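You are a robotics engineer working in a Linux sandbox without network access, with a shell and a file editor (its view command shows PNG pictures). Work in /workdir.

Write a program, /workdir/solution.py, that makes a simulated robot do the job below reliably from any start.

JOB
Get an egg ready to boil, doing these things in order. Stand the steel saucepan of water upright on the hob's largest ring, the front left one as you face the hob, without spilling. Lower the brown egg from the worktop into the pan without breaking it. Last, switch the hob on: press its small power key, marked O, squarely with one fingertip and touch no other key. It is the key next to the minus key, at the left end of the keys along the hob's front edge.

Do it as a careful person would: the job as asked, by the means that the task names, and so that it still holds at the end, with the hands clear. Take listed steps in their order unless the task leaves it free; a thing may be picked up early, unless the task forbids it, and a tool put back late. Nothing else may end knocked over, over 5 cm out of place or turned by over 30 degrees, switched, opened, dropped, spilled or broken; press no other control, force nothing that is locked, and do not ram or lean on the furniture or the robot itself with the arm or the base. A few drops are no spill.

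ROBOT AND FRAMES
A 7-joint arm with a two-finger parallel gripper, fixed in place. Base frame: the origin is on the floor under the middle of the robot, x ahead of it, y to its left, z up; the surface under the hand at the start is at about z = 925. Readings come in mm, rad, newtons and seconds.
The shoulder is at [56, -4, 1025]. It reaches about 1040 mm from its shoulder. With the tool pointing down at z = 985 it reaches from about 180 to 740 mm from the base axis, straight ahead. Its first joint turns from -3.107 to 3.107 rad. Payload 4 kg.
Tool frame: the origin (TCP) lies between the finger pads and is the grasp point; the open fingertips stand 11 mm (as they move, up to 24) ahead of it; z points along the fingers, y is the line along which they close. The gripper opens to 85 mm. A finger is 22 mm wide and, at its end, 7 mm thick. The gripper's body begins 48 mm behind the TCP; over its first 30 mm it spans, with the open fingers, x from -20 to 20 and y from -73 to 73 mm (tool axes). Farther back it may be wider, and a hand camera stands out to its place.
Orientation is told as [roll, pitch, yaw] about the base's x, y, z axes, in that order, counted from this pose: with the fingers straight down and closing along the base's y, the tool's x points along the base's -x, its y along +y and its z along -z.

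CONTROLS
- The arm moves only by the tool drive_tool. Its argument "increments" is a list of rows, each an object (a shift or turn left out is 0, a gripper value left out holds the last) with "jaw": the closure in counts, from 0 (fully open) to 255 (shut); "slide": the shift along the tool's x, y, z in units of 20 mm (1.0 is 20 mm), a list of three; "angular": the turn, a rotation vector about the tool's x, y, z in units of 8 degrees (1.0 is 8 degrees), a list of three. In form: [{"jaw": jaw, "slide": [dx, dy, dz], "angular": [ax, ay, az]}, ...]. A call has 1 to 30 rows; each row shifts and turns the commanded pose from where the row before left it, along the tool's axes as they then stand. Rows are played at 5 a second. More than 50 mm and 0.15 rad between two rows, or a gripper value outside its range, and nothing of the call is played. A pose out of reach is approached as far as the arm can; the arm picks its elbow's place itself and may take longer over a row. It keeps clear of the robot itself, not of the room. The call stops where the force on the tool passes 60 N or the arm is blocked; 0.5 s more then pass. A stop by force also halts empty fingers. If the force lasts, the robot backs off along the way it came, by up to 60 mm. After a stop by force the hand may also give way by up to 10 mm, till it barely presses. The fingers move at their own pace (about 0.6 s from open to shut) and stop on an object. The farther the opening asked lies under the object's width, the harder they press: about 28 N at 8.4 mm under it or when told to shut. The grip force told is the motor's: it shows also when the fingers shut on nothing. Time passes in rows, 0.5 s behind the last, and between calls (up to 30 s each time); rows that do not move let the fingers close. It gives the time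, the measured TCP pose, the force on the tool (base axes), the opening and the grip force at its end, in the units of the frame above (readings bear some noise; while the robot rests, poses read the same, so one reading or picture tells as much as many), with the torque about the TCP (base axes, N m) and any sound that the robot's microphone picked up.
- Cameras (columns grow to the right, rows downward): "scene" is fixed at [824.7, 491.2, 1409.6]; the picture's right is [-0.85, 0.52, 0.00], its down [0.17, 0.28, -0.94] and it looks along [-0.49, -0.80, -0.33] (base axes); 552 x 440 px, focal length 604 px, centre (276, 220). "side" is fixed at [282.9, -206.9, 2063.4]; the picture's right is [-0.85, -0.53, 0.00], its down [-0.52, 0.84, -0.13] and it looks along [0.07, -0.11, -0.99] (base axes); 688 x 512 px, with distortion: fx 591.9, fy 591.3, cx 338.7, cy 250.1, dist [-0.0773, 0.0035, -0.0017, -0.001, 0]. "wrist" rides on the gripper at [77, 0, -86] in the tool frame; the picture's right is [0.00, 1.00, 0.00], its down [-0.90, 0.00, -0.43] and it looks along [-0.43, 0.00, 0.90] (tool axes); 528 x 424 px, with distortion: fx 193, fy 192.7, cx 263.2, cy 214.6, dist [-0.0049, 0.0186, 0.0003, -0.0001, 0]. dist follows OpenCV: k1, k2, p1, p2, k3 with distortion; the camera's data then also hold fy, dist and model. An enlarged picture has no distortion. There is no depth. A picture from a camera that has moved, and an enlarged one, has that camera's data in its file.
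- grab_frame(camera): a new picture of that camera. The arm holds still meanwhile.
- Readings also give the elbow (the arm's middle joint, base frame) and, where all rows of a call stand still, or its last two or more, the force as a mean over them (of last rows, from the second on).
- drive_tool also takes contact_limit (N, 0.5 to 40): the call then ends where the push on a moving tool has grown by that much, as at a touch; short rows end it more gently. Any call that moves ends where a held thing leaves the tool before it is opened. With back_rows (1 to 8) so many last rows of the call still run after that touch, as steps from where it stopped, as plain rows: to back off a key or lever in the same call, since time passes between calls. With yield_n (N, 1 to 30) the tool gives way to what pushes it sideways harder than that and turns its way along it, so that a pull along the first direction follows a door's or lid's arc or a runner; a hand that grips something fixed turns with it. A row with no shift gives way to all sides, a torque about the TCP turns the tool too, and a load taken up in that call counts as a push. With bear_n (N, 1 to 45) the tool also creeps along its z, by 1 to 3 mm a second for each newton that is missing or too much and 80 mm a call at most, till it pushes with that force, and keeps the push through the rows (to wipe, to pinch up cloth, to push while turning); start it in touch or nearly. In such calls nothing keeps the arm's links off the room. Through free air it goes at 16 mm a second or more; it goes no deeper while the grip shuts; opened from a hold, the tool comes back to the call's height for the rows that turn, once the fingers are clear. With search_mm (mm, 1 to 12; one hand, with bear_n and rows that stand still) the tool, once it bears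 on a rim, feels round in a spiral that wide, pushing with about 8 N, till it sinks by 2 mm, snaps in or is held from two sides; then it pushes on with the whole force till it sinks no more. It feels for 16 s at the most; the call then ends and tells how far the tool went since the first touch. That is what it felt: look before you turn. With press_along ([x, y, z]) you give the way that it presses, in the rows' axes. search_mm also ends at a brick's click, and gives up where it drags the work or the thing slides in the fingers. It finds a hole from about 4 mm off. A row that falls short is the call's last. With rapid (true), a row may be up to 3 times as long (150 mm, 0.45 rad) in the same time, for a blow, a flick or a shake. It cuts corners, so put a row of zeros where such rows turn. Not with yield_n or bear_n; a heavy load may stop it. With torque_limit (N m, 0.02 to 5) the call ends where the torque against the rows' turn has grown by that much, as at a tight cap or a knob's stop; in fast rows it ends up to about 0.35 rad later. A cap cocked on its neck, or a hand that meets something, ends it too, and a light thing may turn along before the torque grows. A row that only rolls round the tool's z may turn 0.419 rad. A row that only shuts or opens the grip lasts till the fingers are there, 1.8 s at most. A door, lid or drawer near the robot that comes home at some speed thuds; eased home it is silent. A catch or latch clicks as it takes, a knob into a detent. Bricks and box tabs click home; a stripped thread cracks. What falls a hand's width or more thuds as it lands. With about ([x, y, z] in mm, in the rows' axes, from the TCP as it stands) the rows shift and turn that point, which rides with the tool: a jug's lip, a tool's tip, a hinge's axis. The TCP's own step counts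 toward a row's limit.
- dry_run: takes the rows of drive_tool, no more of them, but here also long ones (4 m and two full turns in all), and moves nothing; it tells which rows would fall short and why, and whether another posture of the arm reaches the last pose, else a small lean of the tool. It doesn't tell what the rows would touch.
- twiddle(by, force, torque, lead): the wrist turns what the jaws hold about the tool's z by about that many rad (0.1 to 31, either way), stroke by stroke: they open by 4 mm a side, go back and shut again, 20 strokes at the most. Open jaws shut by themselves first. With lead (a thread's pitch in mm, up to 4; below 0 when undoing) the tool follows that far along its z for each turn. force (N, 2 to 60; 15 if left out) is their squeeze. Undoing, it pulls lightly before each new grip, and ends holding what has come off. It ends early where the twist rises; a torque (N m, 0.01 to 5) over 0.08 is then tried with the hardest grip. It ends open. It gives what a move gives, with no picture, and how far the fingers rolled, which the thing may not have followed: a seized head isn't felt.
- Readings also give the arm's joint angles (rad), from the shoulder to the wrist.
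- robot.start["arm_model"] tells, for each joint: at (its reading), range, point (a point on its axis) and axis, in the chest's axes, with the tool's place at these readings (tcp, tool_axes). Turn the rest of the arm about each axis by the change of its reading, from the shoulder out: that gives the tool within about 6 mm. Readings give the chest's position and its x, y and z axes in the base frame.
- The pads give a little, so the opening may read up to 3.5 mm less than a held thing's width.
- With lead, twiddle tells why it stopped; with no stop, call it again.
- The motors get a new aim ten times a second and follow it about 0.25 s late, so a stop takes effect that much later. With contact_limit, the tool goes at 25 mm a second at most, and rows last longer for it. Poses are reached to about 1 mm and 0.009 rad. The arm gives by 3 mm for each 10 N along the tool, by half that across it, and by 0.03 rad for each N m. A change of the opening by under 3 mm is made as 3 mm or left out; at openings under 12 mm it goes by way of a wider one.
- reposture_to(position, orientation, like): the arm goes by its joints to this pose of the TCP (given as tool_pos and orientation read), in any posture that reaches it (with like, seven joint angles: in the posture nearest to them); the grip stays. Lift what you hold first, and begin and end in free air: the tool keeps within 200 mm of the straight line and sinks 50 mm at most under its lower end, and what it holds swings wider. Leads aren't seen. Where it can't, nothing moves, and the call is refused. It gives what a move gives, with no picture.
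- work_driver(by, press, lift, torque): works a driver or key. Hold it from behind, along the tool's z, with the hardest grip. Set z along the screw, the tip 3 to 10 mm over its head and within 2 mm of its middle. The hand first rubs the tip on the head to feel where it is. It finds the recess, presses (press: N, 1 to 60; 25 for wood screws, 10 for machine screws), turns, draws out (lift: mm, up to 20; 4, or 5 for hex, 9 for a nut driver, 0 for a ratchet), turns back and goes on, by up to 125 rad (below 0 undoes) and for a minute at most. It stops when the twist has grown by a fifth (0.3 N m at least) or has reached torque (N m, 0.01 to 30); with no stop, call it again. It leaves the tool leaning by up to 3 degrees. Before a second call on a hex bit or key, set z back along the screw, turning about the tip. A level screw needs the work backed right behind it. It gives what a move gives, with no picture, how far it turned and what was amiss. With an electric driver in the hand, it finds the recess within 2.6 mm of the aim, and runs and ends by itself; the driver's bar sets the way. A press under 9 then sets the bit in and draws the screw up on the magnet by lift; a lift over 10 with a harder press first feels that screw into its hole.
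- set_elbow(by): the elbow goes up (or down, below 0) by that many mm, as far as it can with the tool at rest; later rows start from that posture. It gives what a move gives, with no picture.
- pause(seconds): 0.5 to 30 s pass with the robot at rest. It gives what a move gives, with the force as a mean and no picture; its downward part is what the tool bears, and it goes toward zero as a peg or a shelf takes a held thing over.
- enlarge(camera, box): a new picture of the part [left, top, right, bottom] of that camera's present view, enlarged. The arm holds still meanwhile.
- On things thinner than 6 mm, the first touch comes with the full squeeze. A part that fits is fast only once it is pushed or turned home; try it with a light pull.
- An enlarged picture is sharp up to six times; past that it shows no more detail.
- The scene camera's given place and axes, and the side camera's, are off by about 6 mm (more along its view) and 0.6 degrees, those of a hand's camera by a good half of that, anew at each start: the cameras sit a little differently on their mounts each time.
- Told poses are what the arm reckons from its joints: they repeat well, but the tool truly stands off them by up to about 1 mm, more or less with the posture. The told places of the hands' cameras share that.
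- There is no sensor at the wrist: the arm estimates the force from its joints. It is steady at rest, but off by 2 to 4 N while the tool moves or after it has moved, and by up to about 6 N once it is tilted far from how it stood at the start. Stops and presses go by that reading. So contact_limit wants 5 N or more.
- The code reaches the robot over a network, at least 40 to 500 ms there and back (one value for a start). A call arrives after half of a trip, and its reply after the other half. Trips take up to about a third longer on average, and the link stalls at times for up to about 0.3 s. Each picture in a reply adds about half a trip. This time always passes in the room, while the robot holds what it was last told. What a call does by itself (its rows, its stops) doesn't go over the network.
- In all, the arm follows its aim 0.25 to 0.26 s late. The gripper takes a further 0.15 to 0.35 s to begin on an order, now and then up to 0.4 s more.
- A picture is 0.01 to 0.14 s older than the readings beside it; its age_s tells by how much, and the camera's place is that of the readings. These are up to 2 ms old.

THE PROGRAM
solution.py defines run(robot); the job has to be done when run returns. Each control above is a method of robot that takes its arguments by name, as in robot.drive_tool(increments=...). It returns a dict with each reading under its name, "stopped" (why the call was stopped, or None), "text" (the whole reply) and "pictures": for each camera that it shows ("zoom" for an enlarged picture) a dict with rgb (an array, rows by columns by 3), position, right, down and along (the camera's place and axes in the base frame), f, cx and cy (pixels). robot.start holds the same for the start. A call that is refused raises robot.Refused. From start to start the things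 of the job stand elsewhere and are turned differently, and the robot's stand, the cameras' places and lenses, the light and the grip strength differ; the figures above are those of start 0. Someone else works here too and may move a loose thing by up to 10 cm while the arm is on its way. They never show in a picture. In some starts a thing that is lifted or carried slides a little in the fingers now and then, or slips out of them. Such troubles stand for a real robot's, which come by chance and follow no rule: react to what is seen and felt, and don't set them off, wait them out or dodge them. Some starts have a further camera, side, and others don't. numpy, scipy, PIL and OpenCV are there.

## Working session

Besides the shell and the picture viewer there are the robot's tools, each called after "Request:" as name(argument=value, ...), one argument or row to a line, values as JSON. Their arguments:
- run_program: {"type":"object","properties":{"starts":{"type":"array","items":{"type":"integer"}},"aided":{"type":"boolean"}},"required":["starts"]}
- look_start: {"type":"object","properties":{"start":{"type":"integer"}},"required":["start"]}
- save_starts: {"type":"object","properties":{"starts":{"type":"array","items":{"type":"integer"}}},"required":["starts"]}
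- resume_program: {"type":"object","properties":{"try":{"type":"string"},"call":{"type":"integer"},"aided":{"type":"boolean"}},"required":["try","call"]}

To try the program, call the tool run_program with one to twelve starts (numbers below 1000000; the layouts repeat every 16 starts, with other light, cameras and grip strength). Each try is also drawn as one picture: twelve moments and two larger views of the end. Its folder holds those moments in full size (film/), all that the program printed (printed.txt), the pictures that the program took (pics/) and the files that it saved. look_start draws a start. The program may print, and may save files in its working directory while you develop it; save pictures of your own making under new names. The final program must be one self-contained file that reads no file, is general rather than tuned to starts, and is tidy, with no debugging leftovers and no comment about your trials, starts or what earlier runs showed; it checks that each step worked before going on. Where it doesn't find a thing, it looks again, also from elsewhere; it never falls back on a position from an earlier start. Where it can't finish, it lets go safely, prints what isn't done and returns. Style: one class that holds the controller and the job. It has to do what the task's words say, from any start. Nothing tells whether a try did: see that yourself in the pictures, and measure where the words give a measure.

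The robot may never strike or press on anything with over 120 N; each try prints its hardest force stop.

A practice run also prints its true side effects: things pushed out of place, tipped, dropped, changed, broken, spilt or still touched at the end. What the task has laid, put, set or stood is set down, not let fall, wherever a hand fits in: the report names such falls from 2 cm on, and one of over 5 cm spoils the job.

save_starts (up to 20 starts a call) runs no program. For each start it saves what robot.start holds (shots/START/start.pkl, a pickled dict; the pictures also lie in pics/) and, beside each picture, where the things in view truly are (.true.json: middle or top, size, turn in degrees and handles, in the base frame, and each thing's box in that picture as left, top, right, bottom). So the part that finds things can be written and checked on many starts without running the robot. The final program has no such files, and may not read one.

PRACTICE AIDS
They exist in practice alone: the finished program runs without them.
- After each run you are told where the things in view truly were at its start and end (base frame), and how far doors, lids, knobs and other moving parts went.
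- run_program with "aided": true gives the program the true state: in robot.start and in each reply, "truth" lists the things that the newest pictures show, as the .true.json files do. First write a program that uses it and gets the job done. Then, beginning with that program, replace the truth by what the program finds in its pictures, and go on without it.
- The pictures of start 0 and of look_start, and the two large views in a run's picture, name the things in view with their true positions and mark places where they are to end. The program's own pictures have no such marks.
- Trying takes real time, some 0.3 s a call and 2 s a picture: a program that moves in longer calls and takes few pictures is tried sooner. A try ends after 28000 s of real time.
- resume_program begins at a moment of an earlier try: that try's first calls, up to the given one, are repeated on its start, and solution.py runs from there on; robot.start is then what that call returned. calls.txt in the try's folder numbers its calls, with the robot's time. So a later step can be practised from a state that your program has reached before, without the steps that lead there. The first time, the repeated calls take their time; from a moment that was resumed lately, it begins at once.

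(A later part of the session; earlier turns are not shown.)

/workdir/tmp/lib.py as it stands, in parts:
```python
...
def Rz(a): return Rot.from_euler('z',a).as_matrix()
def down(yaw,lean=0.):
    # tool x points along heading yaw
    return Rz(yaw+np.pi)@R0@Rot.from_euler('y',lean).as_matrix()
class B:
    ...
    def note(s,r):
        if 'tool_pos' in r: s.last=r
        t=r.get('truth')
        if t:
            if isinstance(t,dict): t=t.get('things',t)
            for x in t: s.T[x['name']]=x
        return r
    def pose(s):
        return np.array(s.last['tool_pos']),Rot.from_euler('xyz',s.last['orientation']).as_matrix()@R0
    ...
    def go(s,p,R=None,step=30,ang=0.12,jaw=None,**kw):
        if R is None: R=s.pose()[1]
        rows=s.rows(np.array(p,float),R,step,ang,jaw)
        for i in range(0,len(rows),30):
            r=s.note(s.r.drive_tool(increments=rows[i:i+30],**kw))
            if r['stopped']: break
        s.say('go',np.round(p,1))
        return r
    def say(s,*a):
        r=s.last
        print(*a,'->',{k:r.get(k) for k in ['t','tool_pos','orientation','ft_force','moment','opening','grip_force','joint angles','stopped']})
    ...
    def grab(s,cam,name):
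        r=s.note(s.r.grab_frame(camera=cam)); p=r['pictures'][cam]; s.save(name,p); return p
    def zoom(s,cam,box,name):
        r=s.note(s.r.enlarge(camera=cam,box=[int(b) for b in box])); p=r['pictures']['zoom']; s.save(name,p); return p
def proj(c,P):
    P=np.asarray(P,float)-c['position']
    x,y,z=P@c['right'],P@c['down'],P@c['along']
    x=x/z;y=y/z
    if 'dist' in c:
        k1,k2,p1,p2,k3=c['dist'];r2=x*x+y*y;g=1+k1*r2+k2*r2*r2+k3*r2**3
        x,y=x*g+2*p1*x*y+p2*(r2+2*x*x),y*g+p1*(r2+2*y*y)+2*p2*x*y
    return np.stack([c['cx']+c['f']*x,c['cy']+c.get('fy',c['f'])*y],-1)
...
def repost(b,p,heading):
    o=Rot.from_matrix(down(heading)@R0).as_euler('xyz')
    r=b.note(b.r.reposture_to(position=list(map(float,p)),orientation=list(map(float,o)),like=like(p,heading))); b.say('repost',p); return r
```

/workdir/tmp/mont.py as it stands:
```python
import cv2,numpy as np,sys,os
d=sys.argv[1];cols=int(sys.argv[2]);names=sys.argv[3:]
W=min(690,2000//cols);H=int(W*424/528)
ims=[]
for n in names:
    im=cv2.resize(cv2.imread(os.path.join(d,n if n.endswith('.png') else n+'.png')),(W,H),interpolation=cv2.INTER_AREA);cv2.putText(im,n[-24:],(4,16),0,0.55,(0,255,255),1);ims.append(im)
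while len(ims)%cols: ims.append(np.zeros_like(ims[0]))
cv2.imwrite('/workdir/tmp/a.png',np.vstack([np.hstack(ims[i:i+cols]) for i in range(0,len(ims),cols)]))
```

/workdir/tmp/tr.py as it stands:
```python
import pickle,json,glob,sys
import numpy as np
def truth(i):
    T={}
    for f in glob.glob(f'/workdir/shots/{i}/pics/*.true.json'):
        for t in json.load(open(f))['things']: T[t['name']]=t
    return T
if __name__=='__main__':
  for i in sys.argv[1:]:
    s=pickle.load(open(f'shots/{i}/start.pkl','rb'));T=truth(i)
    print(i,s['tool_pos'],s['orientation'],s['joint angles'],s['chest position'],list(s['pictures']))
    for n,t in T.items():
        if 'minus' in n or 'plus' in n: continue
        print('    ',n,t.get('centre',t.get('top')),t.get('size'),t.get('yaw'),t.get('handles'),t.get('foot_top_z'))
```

View /workdir/tmp/a.png

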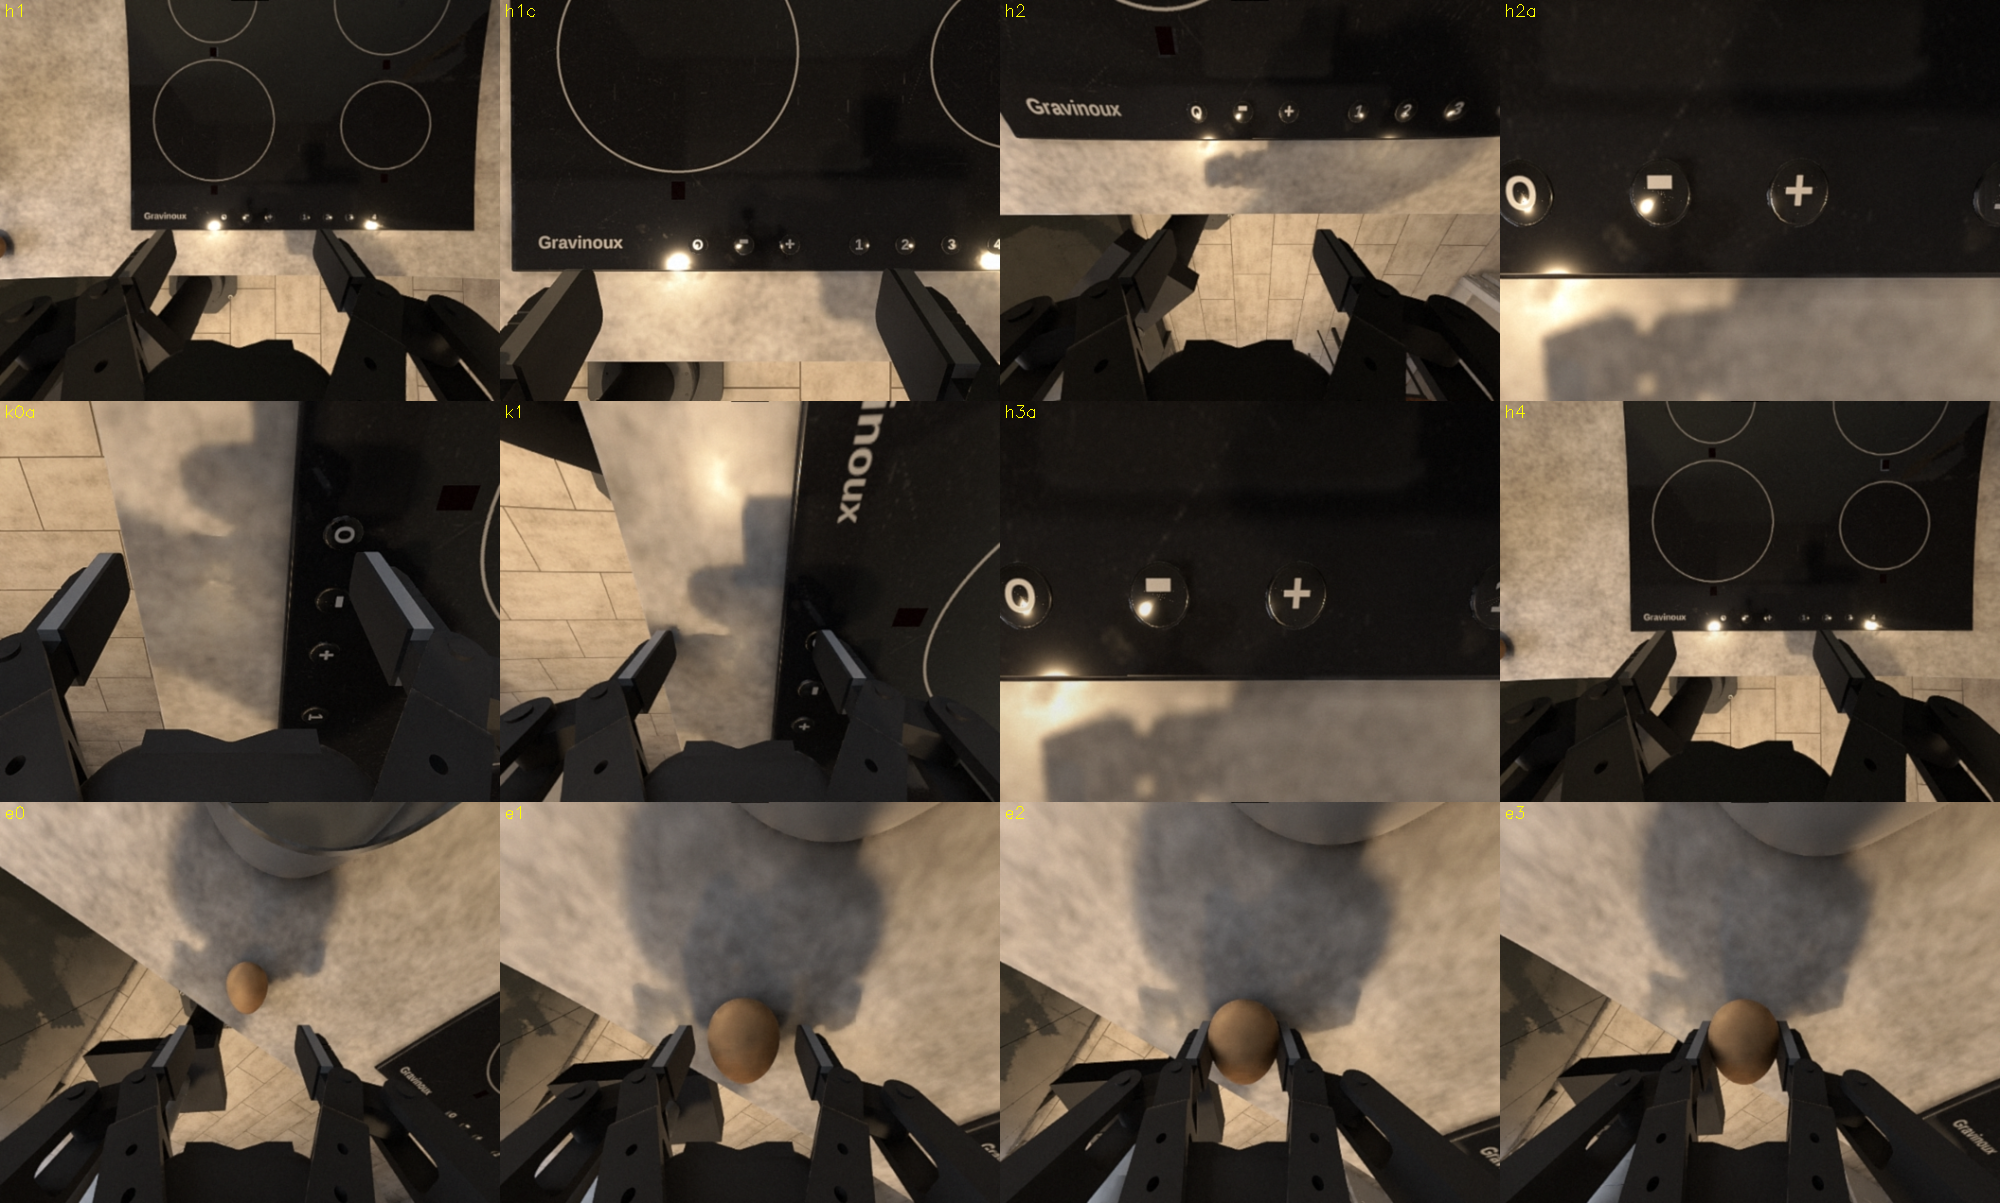

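```bash
cd /workdir; cat > tmp/e3.py <<'E'
def run(robot):
    b=B(robot)
    b.say=lambda *a: print(*a,'|',' '.join(l for l in b.last['text'].split('\n') if not l.startswith(('chest','elbow','joint','moment','orient'))))
    T=b.T
    o=np.array(T['hob front left ring']['top'])*[1,1,0]; U=Rz(np.radians(-135)); K=lambda *p:o+U@np.array(p,float)
    hv=np.radians(-45)
    repost(b,b.pose()[0],hv)
    b.go(K(100,-170,1200),down(hv,np.radians(42)))
    b.grab('wrist','h1'); b.zoom('wrist',[100,40,430,300],'h1c')
    b.go(K(100,-170,1200),down(hv,np.radians(100)))
    b.grab('wrist','up')
    b.go(K(100,-170,1200),down(hv,np.radians(42)))
    key=np.array(T['hob power key']['centre'])
    R=down(hv+np.pi/2)
    p=key+U@np.array([0,-46,0]);p[2]=970
    b.go(p+[0,0,40],R)
    p[2]=948;b.go(p,R)
    for k in range(13):
        b.note(robot.drive_tool(increments=[{'slide':[0,0,0.04]}]))
        b.say(k)
        b.grab('wrist','k%d'%k);print(b.T['hob power key']['now'])
    b.note(robot.pause(seconds=2));b.say('pause')
    b.go(b.pose()[0]+[0,0,40],R)
    b.go(K(100,-170,1200),down(hv,np.radians(42)))
    b.grab('wrist','h4'); b.zoom('wrist',[100,40,430,300],'h4c')
E
cat tmp/lib.py tmp/e3.py > solution.py
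```

```text
(no output)
```

Request:
run_program(
  starts=[11],
  aided=true,
)

```text
start 11: the program ran to its end; ended at 51 s after 40 calls; force stops 0; side effects: none; picture: runs/007_start11/film.png
truly, at the start (base frame, mm): saucepan middle [465.0, -272.0, 986.0], turned 49.0 degrees; hob front left ring top [255.0, -612.0, 931.0], turned -135.0 degrees; egg middle [228.0, -298.0, 945.0], turned 30.0 degrees; hob power key middle [123.0, -505.0, 931.0], slid to -0.0 (shut 0.0, open 2.0)
truly, at the end (base frame, mm): saucepan middle [465.0, -272.0, 986.0], turned 49.0 degrees; hob front left ring top [255.0, -612.0, 931.0], turned -135.0 degrees; egg middle [228.0, -298.0, 945.0], turned 30.0 degrees; hob power key middle [123.0, -505.0, 931.0], slid to -0.0 (shut 0.0, open 2.0); hob plus key middle [67.0, -561.0, 931.0], slid to -0.0 (shut 0.0, open 2.0); hob minus key middle [95.0, -533.0, 931.0], slid to -0.0 (shut 0.0, open 2.0); hob one zone key middle [24.0, -604.0, 931.0], slid to -0.0 (shut 0.0, open 2.0); hob two zone key middle [-4.0, -632.0, 931.0], slid to -0.0 (shut 0.0, open 2.0); hob three zone key middle [-32.0, -660.0, 931.0], slid to -0.0 (shut 0.0, open 2.0); hob four zone key middle [-61.0, -689.0, 931.0], slid to -0.0 (shut 0.0, open 2.0); cutlery drawer middle [107.0, -692.0, 787.0], slid to 0.0 (shut 0.0, open 410.0)
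truly, parts that move: hob power key slides from 0 (shut) to 2 (open) mm: -0 at the start, -0 to 1.3 on the way, -0 at the end; hob plus key slides from 0 (shut) to 2 (open) mm: -0 at the start, -0 to -0 on the way, -0 at the end; hob minus key slides from 0 (shut) to 2 (open) mm: -0 at the start, -0 to -0 on the way, -0 at the end; hob one zone key slides from 0 (shut) to 2 (open) mm: -0 at the start, -0 to -0 on the way, -0 at the end; hob two zone key slides from 0 (shut) to 2 (open) mm: -0 at the start, -0 to -0 on the way, -0 at the end; hob three zone key slides from 0 (shut) to 2 (open) mm: -0 at the start, -0 to -0 on the way, -0 at the end; hob four zone key slides from 0 (shut) to 2 (open) mm: -0 at the start, -0 to -0 on the way, -0 at the end; cutlery drawer slides from 0 (shut) to 410 (open) mm: 0 at the start, 0 to 0 on the way, 0 at the end
39. ] | t: 7.4 tool_pos: [284.7, -246.5, 1238.9] ft_force: [0.5, -1.0, -1.5] opening: 85.1 grip_force: 0.1
go [  64.1 -562.5 1200. ] | t: 11.6 tool_pos: [64.6, -562.5, 1198.2] ft_force: [1.8, 0.0, 0.2] opening: 85.1 grip_force: 0.1
go [  64.1 -562.5 1200. ] | t: 15.8 tool_pos: [63.3, -562.0, 1200.5] ft_force: [2.1, 3.6, 0.8] opening: 85.1 grip_force: 0.0
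go [  64.1 -562.5 1200. ] | t: 18.8 tool_pos: [63.4, -563.1, 1199.8] ft_force: [0.1, 1.6, -1.2] opening: 85.1 grip_force: 0.0
go [  90.5 -472.5 1010. ] | t: 22.6 tool_pos: [91.0, -472.0, 1010.5] ft_force: [2.1, 0.4, -1.1] opening: 85.1 grip_force: 0.1
go [  90.5 -472.5  948. ] | t: 24.0 tool_pos: [91.1, -472.2, 947.4] ft_force: [0.6, 0.6, -0.9] opening: 85.1 grip_force: 0.0
0 | t: 24.9 tool_pos: [91.2, -472.2, 946.5] ft_force: [0.9, 0.2, 0.4] opening: 85.1 grip_force: 0.0
-0.0
1 | t: 26.4 tool_pos: [90.9, -472.4, 945.4] ft_force: [0.2, -0.6, -0.3] opening: 85.1 grip_force: 0.0
-0.0
2 | t: 27.8 tool_pos: [90.9, -472.3, 945.4] ft_force: [0.2, -0.5, -0.4] opening: 85.1 grip_force: 0.0
-0.0
3 | t: 29.2 tool_pos: [91.1, -472.4, 944.5] ft_force: [0.3, -0.1, -1.7] opening: 85.1 grip_force: 0.1
-0.0
4 | t: 30.6 tool_pos: [91.0, -472.4, 943.9] ft_force: [-0.1, -0.7, -0.5] opening: 85.1 grip_force: 0.5
-0.0
5 | t: 32.1 tool_pos: [90.9, -472.4, 943.6] ft_force: [0.1, -0.4, 0.3] opening: 85.1 grip_force: 0.3
0.3
6 | t: 33.5 tool_pos: [90.9, -472.7, 943.2] ft_force: [0.0, 0.1, 0.8] opening: 85.1 grip_force: 1.1
0.6
7 | t: 34.9 tool_pos: [91.0, -472.6, 942.5] ft_force: [-0.2, 0.0, 1.4] opening: 85.1 grip_force: 0.9
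1.1
8 | t: 36.3 tool_pos: [91.3, -472.6, 942.1] ft_force: [-1.1, -0.7, 1.9] opening: 85.7 grip_force: 0.8
1.2
9 | t: 37.7 tool_pos: [91.5, -472.7, 941.8] ft_force: [-1.0, 0.0, 2.2] opening: 85.7 grip_force: 1.4
1.3
10 | t: 39.2 tool_pos: [92.2, -473.4, 941.4] ft_force: [-0.2, 0.1, 4.3] opening: 85.7 grip_force: 1.6
1.3
11 | t: 40.6 tool_pos: [92.1, -473.2, 941.4] ft_force: [-0.4, -0.1, 4.4] opening: 85.7 grip_force: 1.9
1.3
12 | t: 42.0 tool_pos: [92.5, -473.6, 941.0] ft_force: [1.0, -0.2, 6.4] opening: 86.1 grip_force: 2.0
1.3
pause | t: 45.2 tool_pos: [92.4, -473.6, 941.0] ft_force: [0.9, -0.6, 6.2] mean force: [0.88, -0.46, 6.27] opening: 86.1 grip_force: 1.7
go [  92.4 -473.6  981. ] | t: 46.4 tool_pos: [91.3, -472.2, 977.2] ft_force: [1.5, 0.1, -0.3] opening: 85.1 grip_force: 0.0
go [  64.1 -562.5 1200. ] | t: 50.3 tool_pos: [64.5, -563.2, 1200.9] ft_force: [0.4, 1.6, -0.7] opening: 85.1 grip_force: 0.1
```

```bash
cd /workdir/runs/007_start11; python3 - <<'E'
import pickle
for k in range(13):
    d=pickle.load(open(f'k{k}.pkl','rb'))
    print(k,[ (a,b) for a,b in d['last'].items() if 'hear' in a or 'sound' in a],[l for l in d['last']['text'].split('\n') if 'hear' in l])
d=pickle.load(open('../006_start0/k1.pkl','rb'));print(d['last'].keys(), d['last']['text'])
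E
python3 /workdir/tmp/mont.py . 2 h1c h4c up k12
```

```text
0 [] []
1 [] []
2 [] []
3 [] []
4 [] []
5 [] []
6 [] []
7 [] []
8 [] []
9 [] []
10 [] []
11 [] []
12 [] []
dict_keys(['stopped', 'text', 't', 'tool_pos', 'orientation', 'ft_force', 'moment', 'opening', 'grip_force', 'joint angles', 'elbow', "joints allow a turn about the tool's z of", 'chest position', 'chest axes', 'heard', 'stopped in row 21', 'truth']) t: 24.1
tool_pos: [126.4, -508.4, 941.5]
orientation: [0.007, 0.002, -2.351]
ft_force: [-3.2, -0.4, 2.2]
moment: [0.13, -0.51, 0.08]
opening: 85.7
grip_force: 0.5
joint angles: [-1.627, 0.588, -0.3, 1.422, 0.175, 1.154, 2.094]
elbow: [41.0, -230.8, 1375.9]
joints allow a turn about the tool's z of: [6.109, -1.571]
chest position: [-0.2, -0.1, 1024.8]
chest axes: [[1.0, 0.0, 0.0], [0.0, 1.0, 0.0], [0.0, 0.0, 1.0]]
heard: click
stopped in row 21: the force on the tool changed by as much as was asked; the commanded pose now lies on the row's line, as far along as the tool got
```

View /workdir/tmp/a.png

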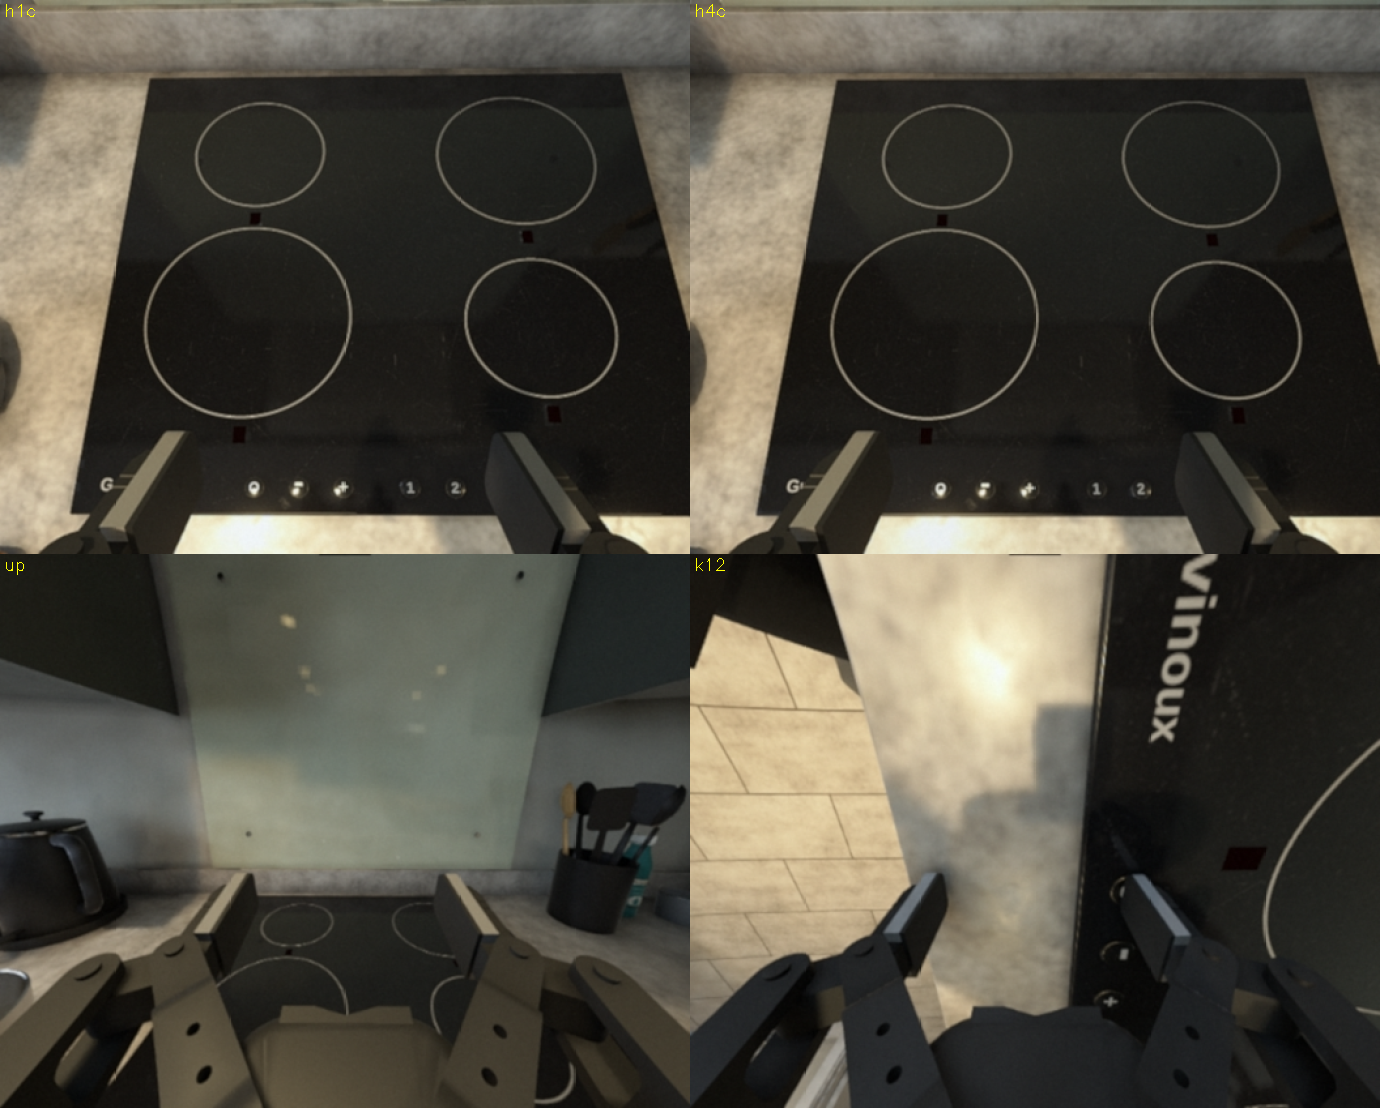

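```bash
cd /workdir; cat > tmp/e3.py <<'E'
def run(robot):
    b=B(robot)
    b.say=lambda *a: None
    n0=b.note
    def note(r):
        if 'heard' in r or 'heard' in r['text']: print('   HEARD',r.get('heard'),r.get('t'))
        return n0(r)
    b.note=note
    T=b.T
    o=np.array(T['hob front left ring']['top'])*[1,1,0]; U=Rz(np.radians(-135)); K=lambda *p:o+U@np.array(p,float)
    hv=np.radians(-45)
    R=down(hv+np.pi/2)
    repost(b,b.pose()[0],hv+np.pi/2)
    key=np.array(T['hob power key']['centre'])
    def st(tag):
        r=b.note(robot.grab_frame(camera='wrist'));l=b.last
        print(tag,l['t'],'z',l['tool_pos'],'F',l['ft_force'][2],'open',l['opening'],'key',b.T['hob power key']['now'],l['stopped'] and l['stopped'][:40])
    p=key+U@np.array([0,-46,0]);p[2]=1010
    b.go(p,R)
    p[2]=947;b.go(p,R)
    for k in range(9):
        b.note(robot.drive_tool(increments=[{'slide':[0,0,0.05 if k<6 else 0.1]}]));st(k)
    b.note(robot.drive_tool(increments=[{'slide':[0,0,-0.6]}]));st('up')
    for lim in [5,8,12,20]:
        b.go(p+[0,0,5],R);b.go(p,R)
        b.go(p-[0,0,20],R,step=1,contact_limit=lim);st('lim%d'%lim)
        b.go(p+[0,0,5],R);st('up')
    b.go(p+[0,0,60],R)
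E
cat tmp/lib.py tmp/e3.py > solution.py
```

```text
(no output)
```

Request:
run_program(
  starts=[11],
  aided=true,
)

```text
start 11: the program ran to its end; ended at 63 s after 48 calls; force stops 0; side effects: none; picture: runs/008_start11/film.png
truly, at the start (base frame, mm): saucepan middle [465.0, -272.0, 986.0], turned 49.0 degrees; hob front left ring top [255.0, -612.0, 931.0], turned -135.0 degrees; egg middle [228.0, -298.0, 945.0], turned 30.0 degrees; hob power key middle [123.0, -505.0, 931.0], slid to -0.0 (shut 0.0, open 2.0)
truly, at the end (base frame, mm): saucepan middle [465.0, -272.0, 986.0], turned 49.0 degrees; hob front left ring top [255.0, -612.0, 931.0], turned -135.0 degrees; egg middle [228.0, -298.0, 945.0], turned 30.0 degrees; hob power key middle [123.0, -505.0, 931.0], slid to -0.0 (shut 0.0, open 2.0); hob minus key middle [95.0, -533.0, 931.0], slid to -0.0 (shut 0.0, open 2.0); hob plus key middle [67.0, -561.0, 931.0], slid to -0.0 (shut 0.0, open 2.0); hob one zone key middle [24.0, -604.0, 931.0], slid to -0.0 (shut 0.0, open 2.0); hob two zone key middle [-4.0, -632.0, 931.0], slid to -0.0 (shut 0.0, open 2.0); hob three zone key middle [-32.0, -660.0, 931.0], slid to -0.0 (shut 0.0, open 2.0); hob four zone key middle [-61.0, -689.0, 931.0], slid to -0.0 (shut 0.0, open 2.0); cutlery drawer middle [107.0, -692.0, 787.0], slid to 0.0 (shut 0.0, open 410.0)
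truly, parts that move: hob power key slides from 0 (shut) to 2 (open) mm: -0 at the start, -0 to 1.3 on the way, -0 at the end; hob minus key slides from 0 (shut) to 2 (open) mm: -0 at the start, -0 to -0 on the way, -0 at the end; hob plus key slides from 0 (shut) to 2 (open) mm: -0 at the start, -0 to -0 on the way, -0 at the end; hob one zone key slides from 0 (shut) to 2 (open) mm: -0 at the start, -0 to -0 on the way, -0 at the end; hob two zone key slides from 0 (shut) to 2 (open) mm: -0 at the start, -0 to -0 on the way, -0 at the end; hob three zone key slides from 0 (shut) to 2 (open) mm: -0 at the start, -0 to -0 on the way, -0 at the end; hob four zone key slides from 0 (shut) to 2 (open) mm: -0 at the start, -0 to -0 on the way, -0 at the end; cutlery drawer slides from 0 (shut) to 410 (open) mm: 0 at the start, 0 to 0 on the way, 0 at the end
0 17.9 z [90.0, -471.9, 946.3] F -1.7 open 85.1 key -0.0 None
1 19.3 z [89.9, -471.6, 945.1] F -1.2 open 85.1 key -0.0 None
2 20.8 z [89.9, -471.7, 944.1] F -0.7 open 85.1 key -0.0 None
3 22.2 z [89.9, -471.8, 943.7] F 1.3 open 85.1 key 0.1 None
4 23.6 z [89.9, -471.6, 943.5] F 2.0 open 85.1 key 0.6 None
   HEARD click 25.0
5 25.0 z [89.9, -471.9, 942.3] F 3.6 open 85.1 key 1.2 None
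6 26.4 z [90.6, -472.3, 941.8] F 4.5 open 85.7 key 1.3 None
7 27.8 z [91.1, -473.1, 941.1] F 5.3 open 86.1 key 1.3 None
8 29.3 z [91.8, -474.0, 940.3] F 7.3 open 86.5 key 1.2 None
up 30.7 z [90.1, -471.5, 946.7] F -2.6 open 85.1 key -0.0 None
   HEARD click 35.8
lim5 35.8 z [91.9, -473.8, 943.0] F 0.0 open 85.1 key 0.5 stopped in row 10: the force on the tool
up 37.2 z [89.1, -470.8, 950.6] F -3.3 open 85.1 key -0.0 None
   HEARD click 42.9
lim8 42.9 z [91.7, -473.3, 942.0] F 1.3 open 85.7 key 0.9 stopped in row 13: the force on the tool
up 44.3 z [89.8, -471.6, 951.2] F -2.8 open 85.1 key -0.0 None
   HEARD click 50.9
lim12 50.9 z [93.1, -474.9, 940.4] F 1.5 open 85.7 key 0.8 stopped in row 17: the force on the tool
up 52.3 z [90.5, -472.7, 951.7] F -1.5 open 85.1 key -0.0 None
   HEARD click 60.0
lim20 60.0 z [94.6, -477.0, 939.5] F 1.5 open 85.7 key 0.7 stopped in row 21: the force on the tool
up 61.4 z [90.5, -472.0, 951.2] F -1.7 open 85.1 key -0.0 None
```

```bash
cd /workdir; cat > tmp/o3.py <<'E'
import sys; sys.path.insert(0,'/workdir/tmp')
from lib import *
U=Rz(np.radians(-135))
def rect(c,o,z,u0,u1,v0,v1,res):
    uu,vv=np.meshgrid(np.arange(u0,u1,res),np.arange(v1,v0,-res))
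    P=np.stack([uu,vv,uu*0+z],-1)@U.T+o
    m=proj(c,P).astype(np.float32)
    return cv2.remap(c['rgb'][:,:,::-1],m[...,0],m[...,1],cv2.INTER_LINEAR)
d=pickle.load(open('runs/007_start11/h1c.pkl','rb'));o=np.array([254.6,-611.7,0])
im=rect(d['pic'],o,931,-200,500,-250,400,0.8)
for x in range(-200,500,50):
    cv2.line(im,(int((x+200)/.8),0),(int((x+200)/.8),900),(0,120,0),1);cv2.putText(im,str(x),(int((x+200)/.8),12),0,.4,(0,255,255))
for y in range(-250,400,50):
    cv2.line(im,(0,int((400-y)/.8)),(900,int((400-y)/.8)),(0,120,0),1);cv2.putText(im,str(y),(0,int((400-y)/.8)),0,.4,(0,255,255))
cv2.imwrite('tmp/a.png',im)
E
python3 tmp/o3.py
```

```text
(no output)
```

View /workdir/tmp/a.png

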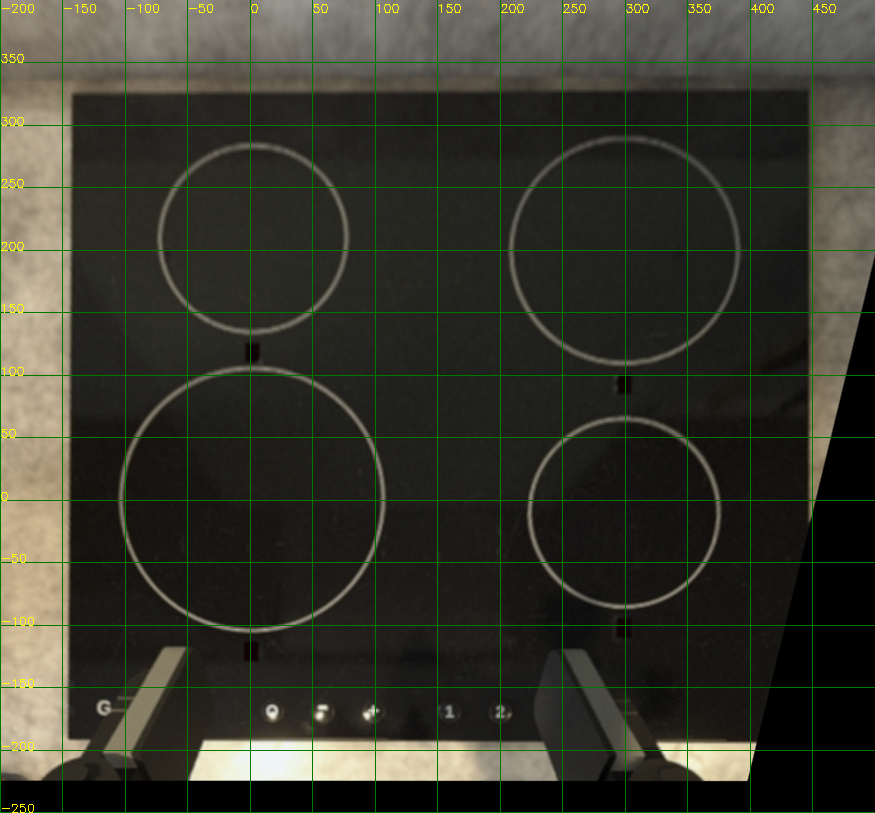

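```bash
cd /workdir; cat > main.py <<'E'
"""Stand the saucepan on the hob's largest ring, lower the egg into it and switch the hob on.

Lengths are in mm and angles in rad.  Points of a level plane are complex numbers.  The hob's
frame has its origin in the largest ring, its real axis to the right and its imaginary axis
towards the wall.  A pose is [x, y, z, heading, lean x, lean y]: the heading is that of the
tool's x, and the lean tells which way and how far the fingers point away from straight down.
"""
import cv2
import numpy as np
from scipy.optimize import least_squares
from scipy.signal import fftconvolve
from scipy.spatial.transform import Rotation

# The hob and the furniture around it, in the hob's frame.
WORKTOP_Z = 925.0
HOB_Z = 931.0
RINGS = ((0j, 105.0), (208j, 75.0), (297 - 10j, 75.0), (297 + 198j, 90.0))
POWER_KEY = 17.4 - 168.3j
KEY_STEPS = (0, 40, 80, 140, 180, 220, 260)
KEY_TOP_Z = 932.5
FRONT_EDGE = -272.0
BACK_EDGE = 335.0
CUPBOARD_FRONT = 5.0
APPLIANCE_CORNER = -360 + 105j

# The saucepan and the egg.
PAN_RADIUS = 85.0
RIM_RADIUS = 83.5
PAN_HEIGHT = 90.0
PAN_FLOOR = 4.0
WALL_FLARE = 0.055
HANDLE_END = 237.0
EGG_AXES = np.array([27.5, 20.5, 20.5])

# The hand.
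CAMERA_AT = np.array([77.0, 0.0, -86.0])
SIGHT = np.array([-0.13, 0.0, 0.99])
WRIST_RADIUS = 70.0
MAX_TWIST = 2.55
FULL_OPENING = 85.0
TRAVEL_Z = 1100.0
RIM_GRIP_RADIUS = 81.5
RIM_GRIP_DEPTH = 20.0
EGG_GRIP_ABOVE = 9.0


class EggCook:
    """Holds the arm's controller, what the cameras found, and the job."""

    def __init__(self, robot):
        self.robot = robot
        self.state = robot.start
        self.clicks = 0
        self.load = None
        self.mount = np.zeros(6)
        self.hob_origin = self.hob_right = None
        self.pan = self.handle = self.egg = self.egg_axis = None
        model = robot.start["arm_model"]
        joints = np.array(model["point"])
        chest = np.array(robot.start["chest position"])
        self.shoulder = chest + [joints[0, 0], joints[0, 1], joints[1, 2]]
        self.hand_length = np.linalg.norm(np.array(model["tcp"]) - joints[5])
        self.reach = np.linalg.norm(joints[[3, 5]] - joints[[1, 3]], axis=1).sum() - 12
        self.aim = self.measured()

    # ------------------------------------------------------------------ geometry

    @staticmethod
    def wrap(angle):
        return (angle + np.pi) % (2 * np.pi) - np.pi

    @staticmethod
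    def points(xy, z):
        xy, z = np.broadcast_arrays(xy, z)
        return np.stack([xy.real, xy.imag, z], -1)

    @staticmethod
    def flat(points):
        return points[..., 0] + 1j * points[..., 1]

    @staticmethod
    def pose(xy, z, heading, lean=0j):
        xy, z, heading, lean = np.broadcast_arrays(xy, z, heading, lean)
        return np.stack([xy.real, xy.imag, z, heading, lean.real, lean.imag], -1)

    @staticmethod
    def axes(pose):
        turn = Rotation.from_rotvec([pose[5], -pose[4], 0]) * Rotation.from_euler("z", pose[3])
        return turn.as_matrix() @ np.diag([1.0, -1.0, -1.0])

    def from_hob(self, place):
        return self.hob_origin + self.hob_right * place

    def to_hob(self, xy):
        return (xy - self.hob_origin) / self.hob_right

    def outward(self, xy):
        """The level direction from the shoulder to a place."""
        way = xy - self.flat(self.shoulder)
        return way / np.abs(way)

    def wrist(self, poses):
        lean = poses[..., 4] + 1j * poses[..., 5]
        back = self.points(-lean * np.sinc(np.abs(lean) / np.pi), np.cos(np.abs(lean)))
        return poses[..., :3] + self.hand_length * back

    def twist(self, poses):
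        """About the angle of the last joint: the heading against the arm's own direction."""
        return self.wrap(poses[..., 3] - np.angle(self.outward(self.flat(self.wrist(poses)))))

    def leeway(self, poses):
        """How far the wrist stays from the end of its reach, its stop and the wall cupboards."""
        wrist = self.wrist(poses)
        room = np.minimum(self.reach - np.linalg.norm(wrist - self.shoulder, axis=-1),
                          100 * (MAX_TWIST - np.abs(self.twist(poses))))
        if self.hob_origin is None:
            return room
        return np.minimum(room, CUPBOARD_FRONT - WRIST_RADIUS - self.to_hob(self.flat(wrist)).imag)

    def least_lean(self, make, toward):
        """The poses make(lean) for the smallest lean in that direction that the arm can take."""
        for angle in np.arange(0, 0.9, 0.02):
            poses = make(angle * toward)
            if np.min(self.leeway(poses)) >= 0:
                return poses
        raise RuntimeError("a place is out of the arm's reach")

    # ------------------------------------------------------------------ controller

    def call(self, name, **arguments):
        reply = getattr(self.robot, name)(**arguments)
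        self.clicks += "click" in str(reply.get("heard", ""))
        if "tool_pos" in reply:
            self.state = reply
        return reply

    def measured(self):
        turn = Rotation.from_euler("xyz", self.state["orientation"]).as_matrix()
        axes = turn @ np.diag([-1.0, 1.0, -1.0])
        lean = self.flat(axes[:, 2]) / np.sinc(np.arccos(np.clip(-axes[2, 2], -1, 1)) / np.pi)
        side = Rotation.from_rotvec([-lean.imag, lean.real, 0]).apply(axes[:, 0])
        return np.array([*self.state["tool_pos"], np.angle(self.flat(side)), lean.real, lean.imag])

    def follow(self, poses, **options):
        """Plays one row for each pose.  Returns why the arm stopped short, or None."""
        for first in range(0, len(poses), 30):
            rows = []
            aim = self.aim
            for pose in poses[first:first + 30]:
                axes = self.axes(aim)
                turn = Rotation.from_matrix(axes.T @ self.axes(pose)).as_rotvec()
                rows.append({"slide": (axes.T @ (pose[:3] - aim[:3]) / 20).tolist(),
                             "angular": (turn / np.radians(8)).tolist()})
                aim = pose
            stopped = self.call("drive_tool", increments=rows, **options)["stopped"]
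            self.aim = self.measured() if stopped else np.array(aim)
            if stopped:
                return stopped
        return None

    def line(self, start, goal, step):
        """Poses along a straight line, turning the way that keeps the last joint off its stop."""
        change = goal - start
        swing = np.angle(self.outward(self.flat(self.wrist(goal)))
                         / self.outward(self.flat(self.wrist(start))))
        change[3] = swing + self.twist(goal) - self.twist(start)
        turn = abs(change[3]) + np.hypot(change[4], change[5])
        count = int(np.ceil(max(np.linalg.norm(change[:3]) / step, turn / 0.13, 1)))
        return start + np.arange(1, count + 1)[:, None] / count * change

    def move(self, goal, step=30.0, **options):
        return self.follow(self.line(self.aim, goal, step), **options)

    def go(self, goal, step=30.0):
        """A move through free air, which has to arrive."""
        for _ in range(3):
            stopped = self.move(goal, step)
            error = self.measured() - goal
            error[3] = self.wrap(error[3])
            if np.linalg.norm(error[:3]) < 2 and np.abs(error[3:]).max() < 0.014:
                return
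            if stopped:
                raise RuntimeError(stopped)
            self.aim = self.measured()
        if np.linalg.norm(error[:3]) > 6:
            raise RuntimeError("the arm does not get to where it is sent")

    def raised(self, pose, z):
        """That pose at least at height z, leaning outward as far as the reach calls for."""
        xy, lean = self.flat(pose), pose[4] + 1j * pose[5]
        return self.least_lean(lambda more: self.pose(xy, max(z, pose[2]), pose[3], lean + more),
                               self.outward(xy))

    def travel(self, goal):
        """Goes to a pose over the top of all that stands on the worktop."""
        if self.aim[2] < TRAVEL_Z - 1:
            self.go(self.raised(self.aim, TRAVEL_Z))
        if goal[2] < TRAVEL_Z - 1:
            self.go(self.raised(goal, TRAVEL_Z))
        self.go(goal)

    def grip(self, opening):
        """Asks for an opening and returns the one that the fingers come to."""
        jaw = int(np.clip(round(255 * (1 - opening / FULL_OPENING)), 0, 255))
        self.call("drive_tool", increments=[{"jaw": jaw}] * 4)
        return self.state["opening"]

    def lift_force(self):
        """The upward force on the tool at rest."""
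        self.call("pause", seconds=0.5)
        return self.state["ft_force"][2]

    def unwind(self):
        """Puts the elbow up and the last joint in the middle of its range."""
        xy = self.flat(self.aim)
        heading = float(np.angle(self.outward(xy)))
        try:
            self.call("reposture_to", position=self.aim[:3].tolist(),
                      orientation=[0.0, 0.0, float(self.wrap(heading + np.pi))],
                      like=[heading, 0.2, 0.0, 1.1, 0.0, 1.9, 0.0])
            self.aim = self.measured()
        except self.robot.Refused:
            turn = -self.state["joint angles"][6] * np.linspace(0, 1, 30)[:, None]
            self.follow(self.aim + turn * [0, 0, 0, 1, 0, 0])

    # ------------------------------------------------------------------ cameras

    def view(self, picture, on_hand):
        """A picture with its camera's data, in the form that the finders use."""
        rgb = cv2.GaussianBlur(picture["rgb"].astype(np.float32), (0, 0), 0.6)
        return {"log": np.log(rgb + 8), "on_hand": on_hand,
                "position": np.array(picture["position"], float),
                "axes": np.array([picture[name] for name in ("right", "down", "along")], float),
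                "focal": np.array([picture["f"], picture.get("fy", picture["f"])]),
                "centre": np.array([picture["cx"], picture["cy"]]),
                "dist": np.array(picture.get("dist", np.zeros(5)), float)}

    def snap(self, camera="wrist"):
        picture = self.call("grab_frame", camera=camera)["pictures"][camera]
        return self.view(picture, camera == "wrist")

    def placed(self, view, mount=None):
        """The camera's place and axes, corrected for how it sits on the hand."""
        if not view["on_hand"]:
            return view["position"], view["axes"]
        mount = self.mount if mount is None else mount
        return (view["position"] + mount[:3] @ view["axes"],
                Rotation.from_rotvec(mount[3:]).as_matrix() @ view["axes"])

    def sample(self, view, image, points):
        """The image's values where these points show, and which of them are in plain view."""
        position, axes = self.placed(view)
        local = (points - position) @ axes.T
        x, y = np.moveaxis(local[..., :2] / np.maximum(local[..., 2:], 1), -1, 0)
        k1, k2, p1, p2, k3 = view["dist"]
        r2 = x * x + y * y
        gain = 1 + r2 * (k1 + r2 * (k2 + r2 * k3))
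        bent = np.stack([x * gain + 2 * p1 * x * y + p2 * (r2 + 2 * x * x),
                         y * gain + 2 * p2 * x * y + p1 * (r2 + 2 * y * y)], -1)
        pixels = np.clip(view["centre"] + view["focal"] * bent, -9, 9999).astype(np.float32)
        seen = (pixels > 3).all(-1) & (pixels < np.array(image.shape[1::-1]) - 4).all(-1)
        seen &= r2 < (3.3 if view["on_hand"] else 1.0)
        if view["on_hand"]:
            gap = self.state["opening"] / FULL_OPENING
            inner = 0.36 * gap - 0.06
            edge = 0.08 + 0.06 * (1 - gap) + np.clip(np.abs(x) - inner - 0.2, 0, 0.25)
            seen &= (y < 0.68) & ((np.abs(x) < inner) | (y < edge))
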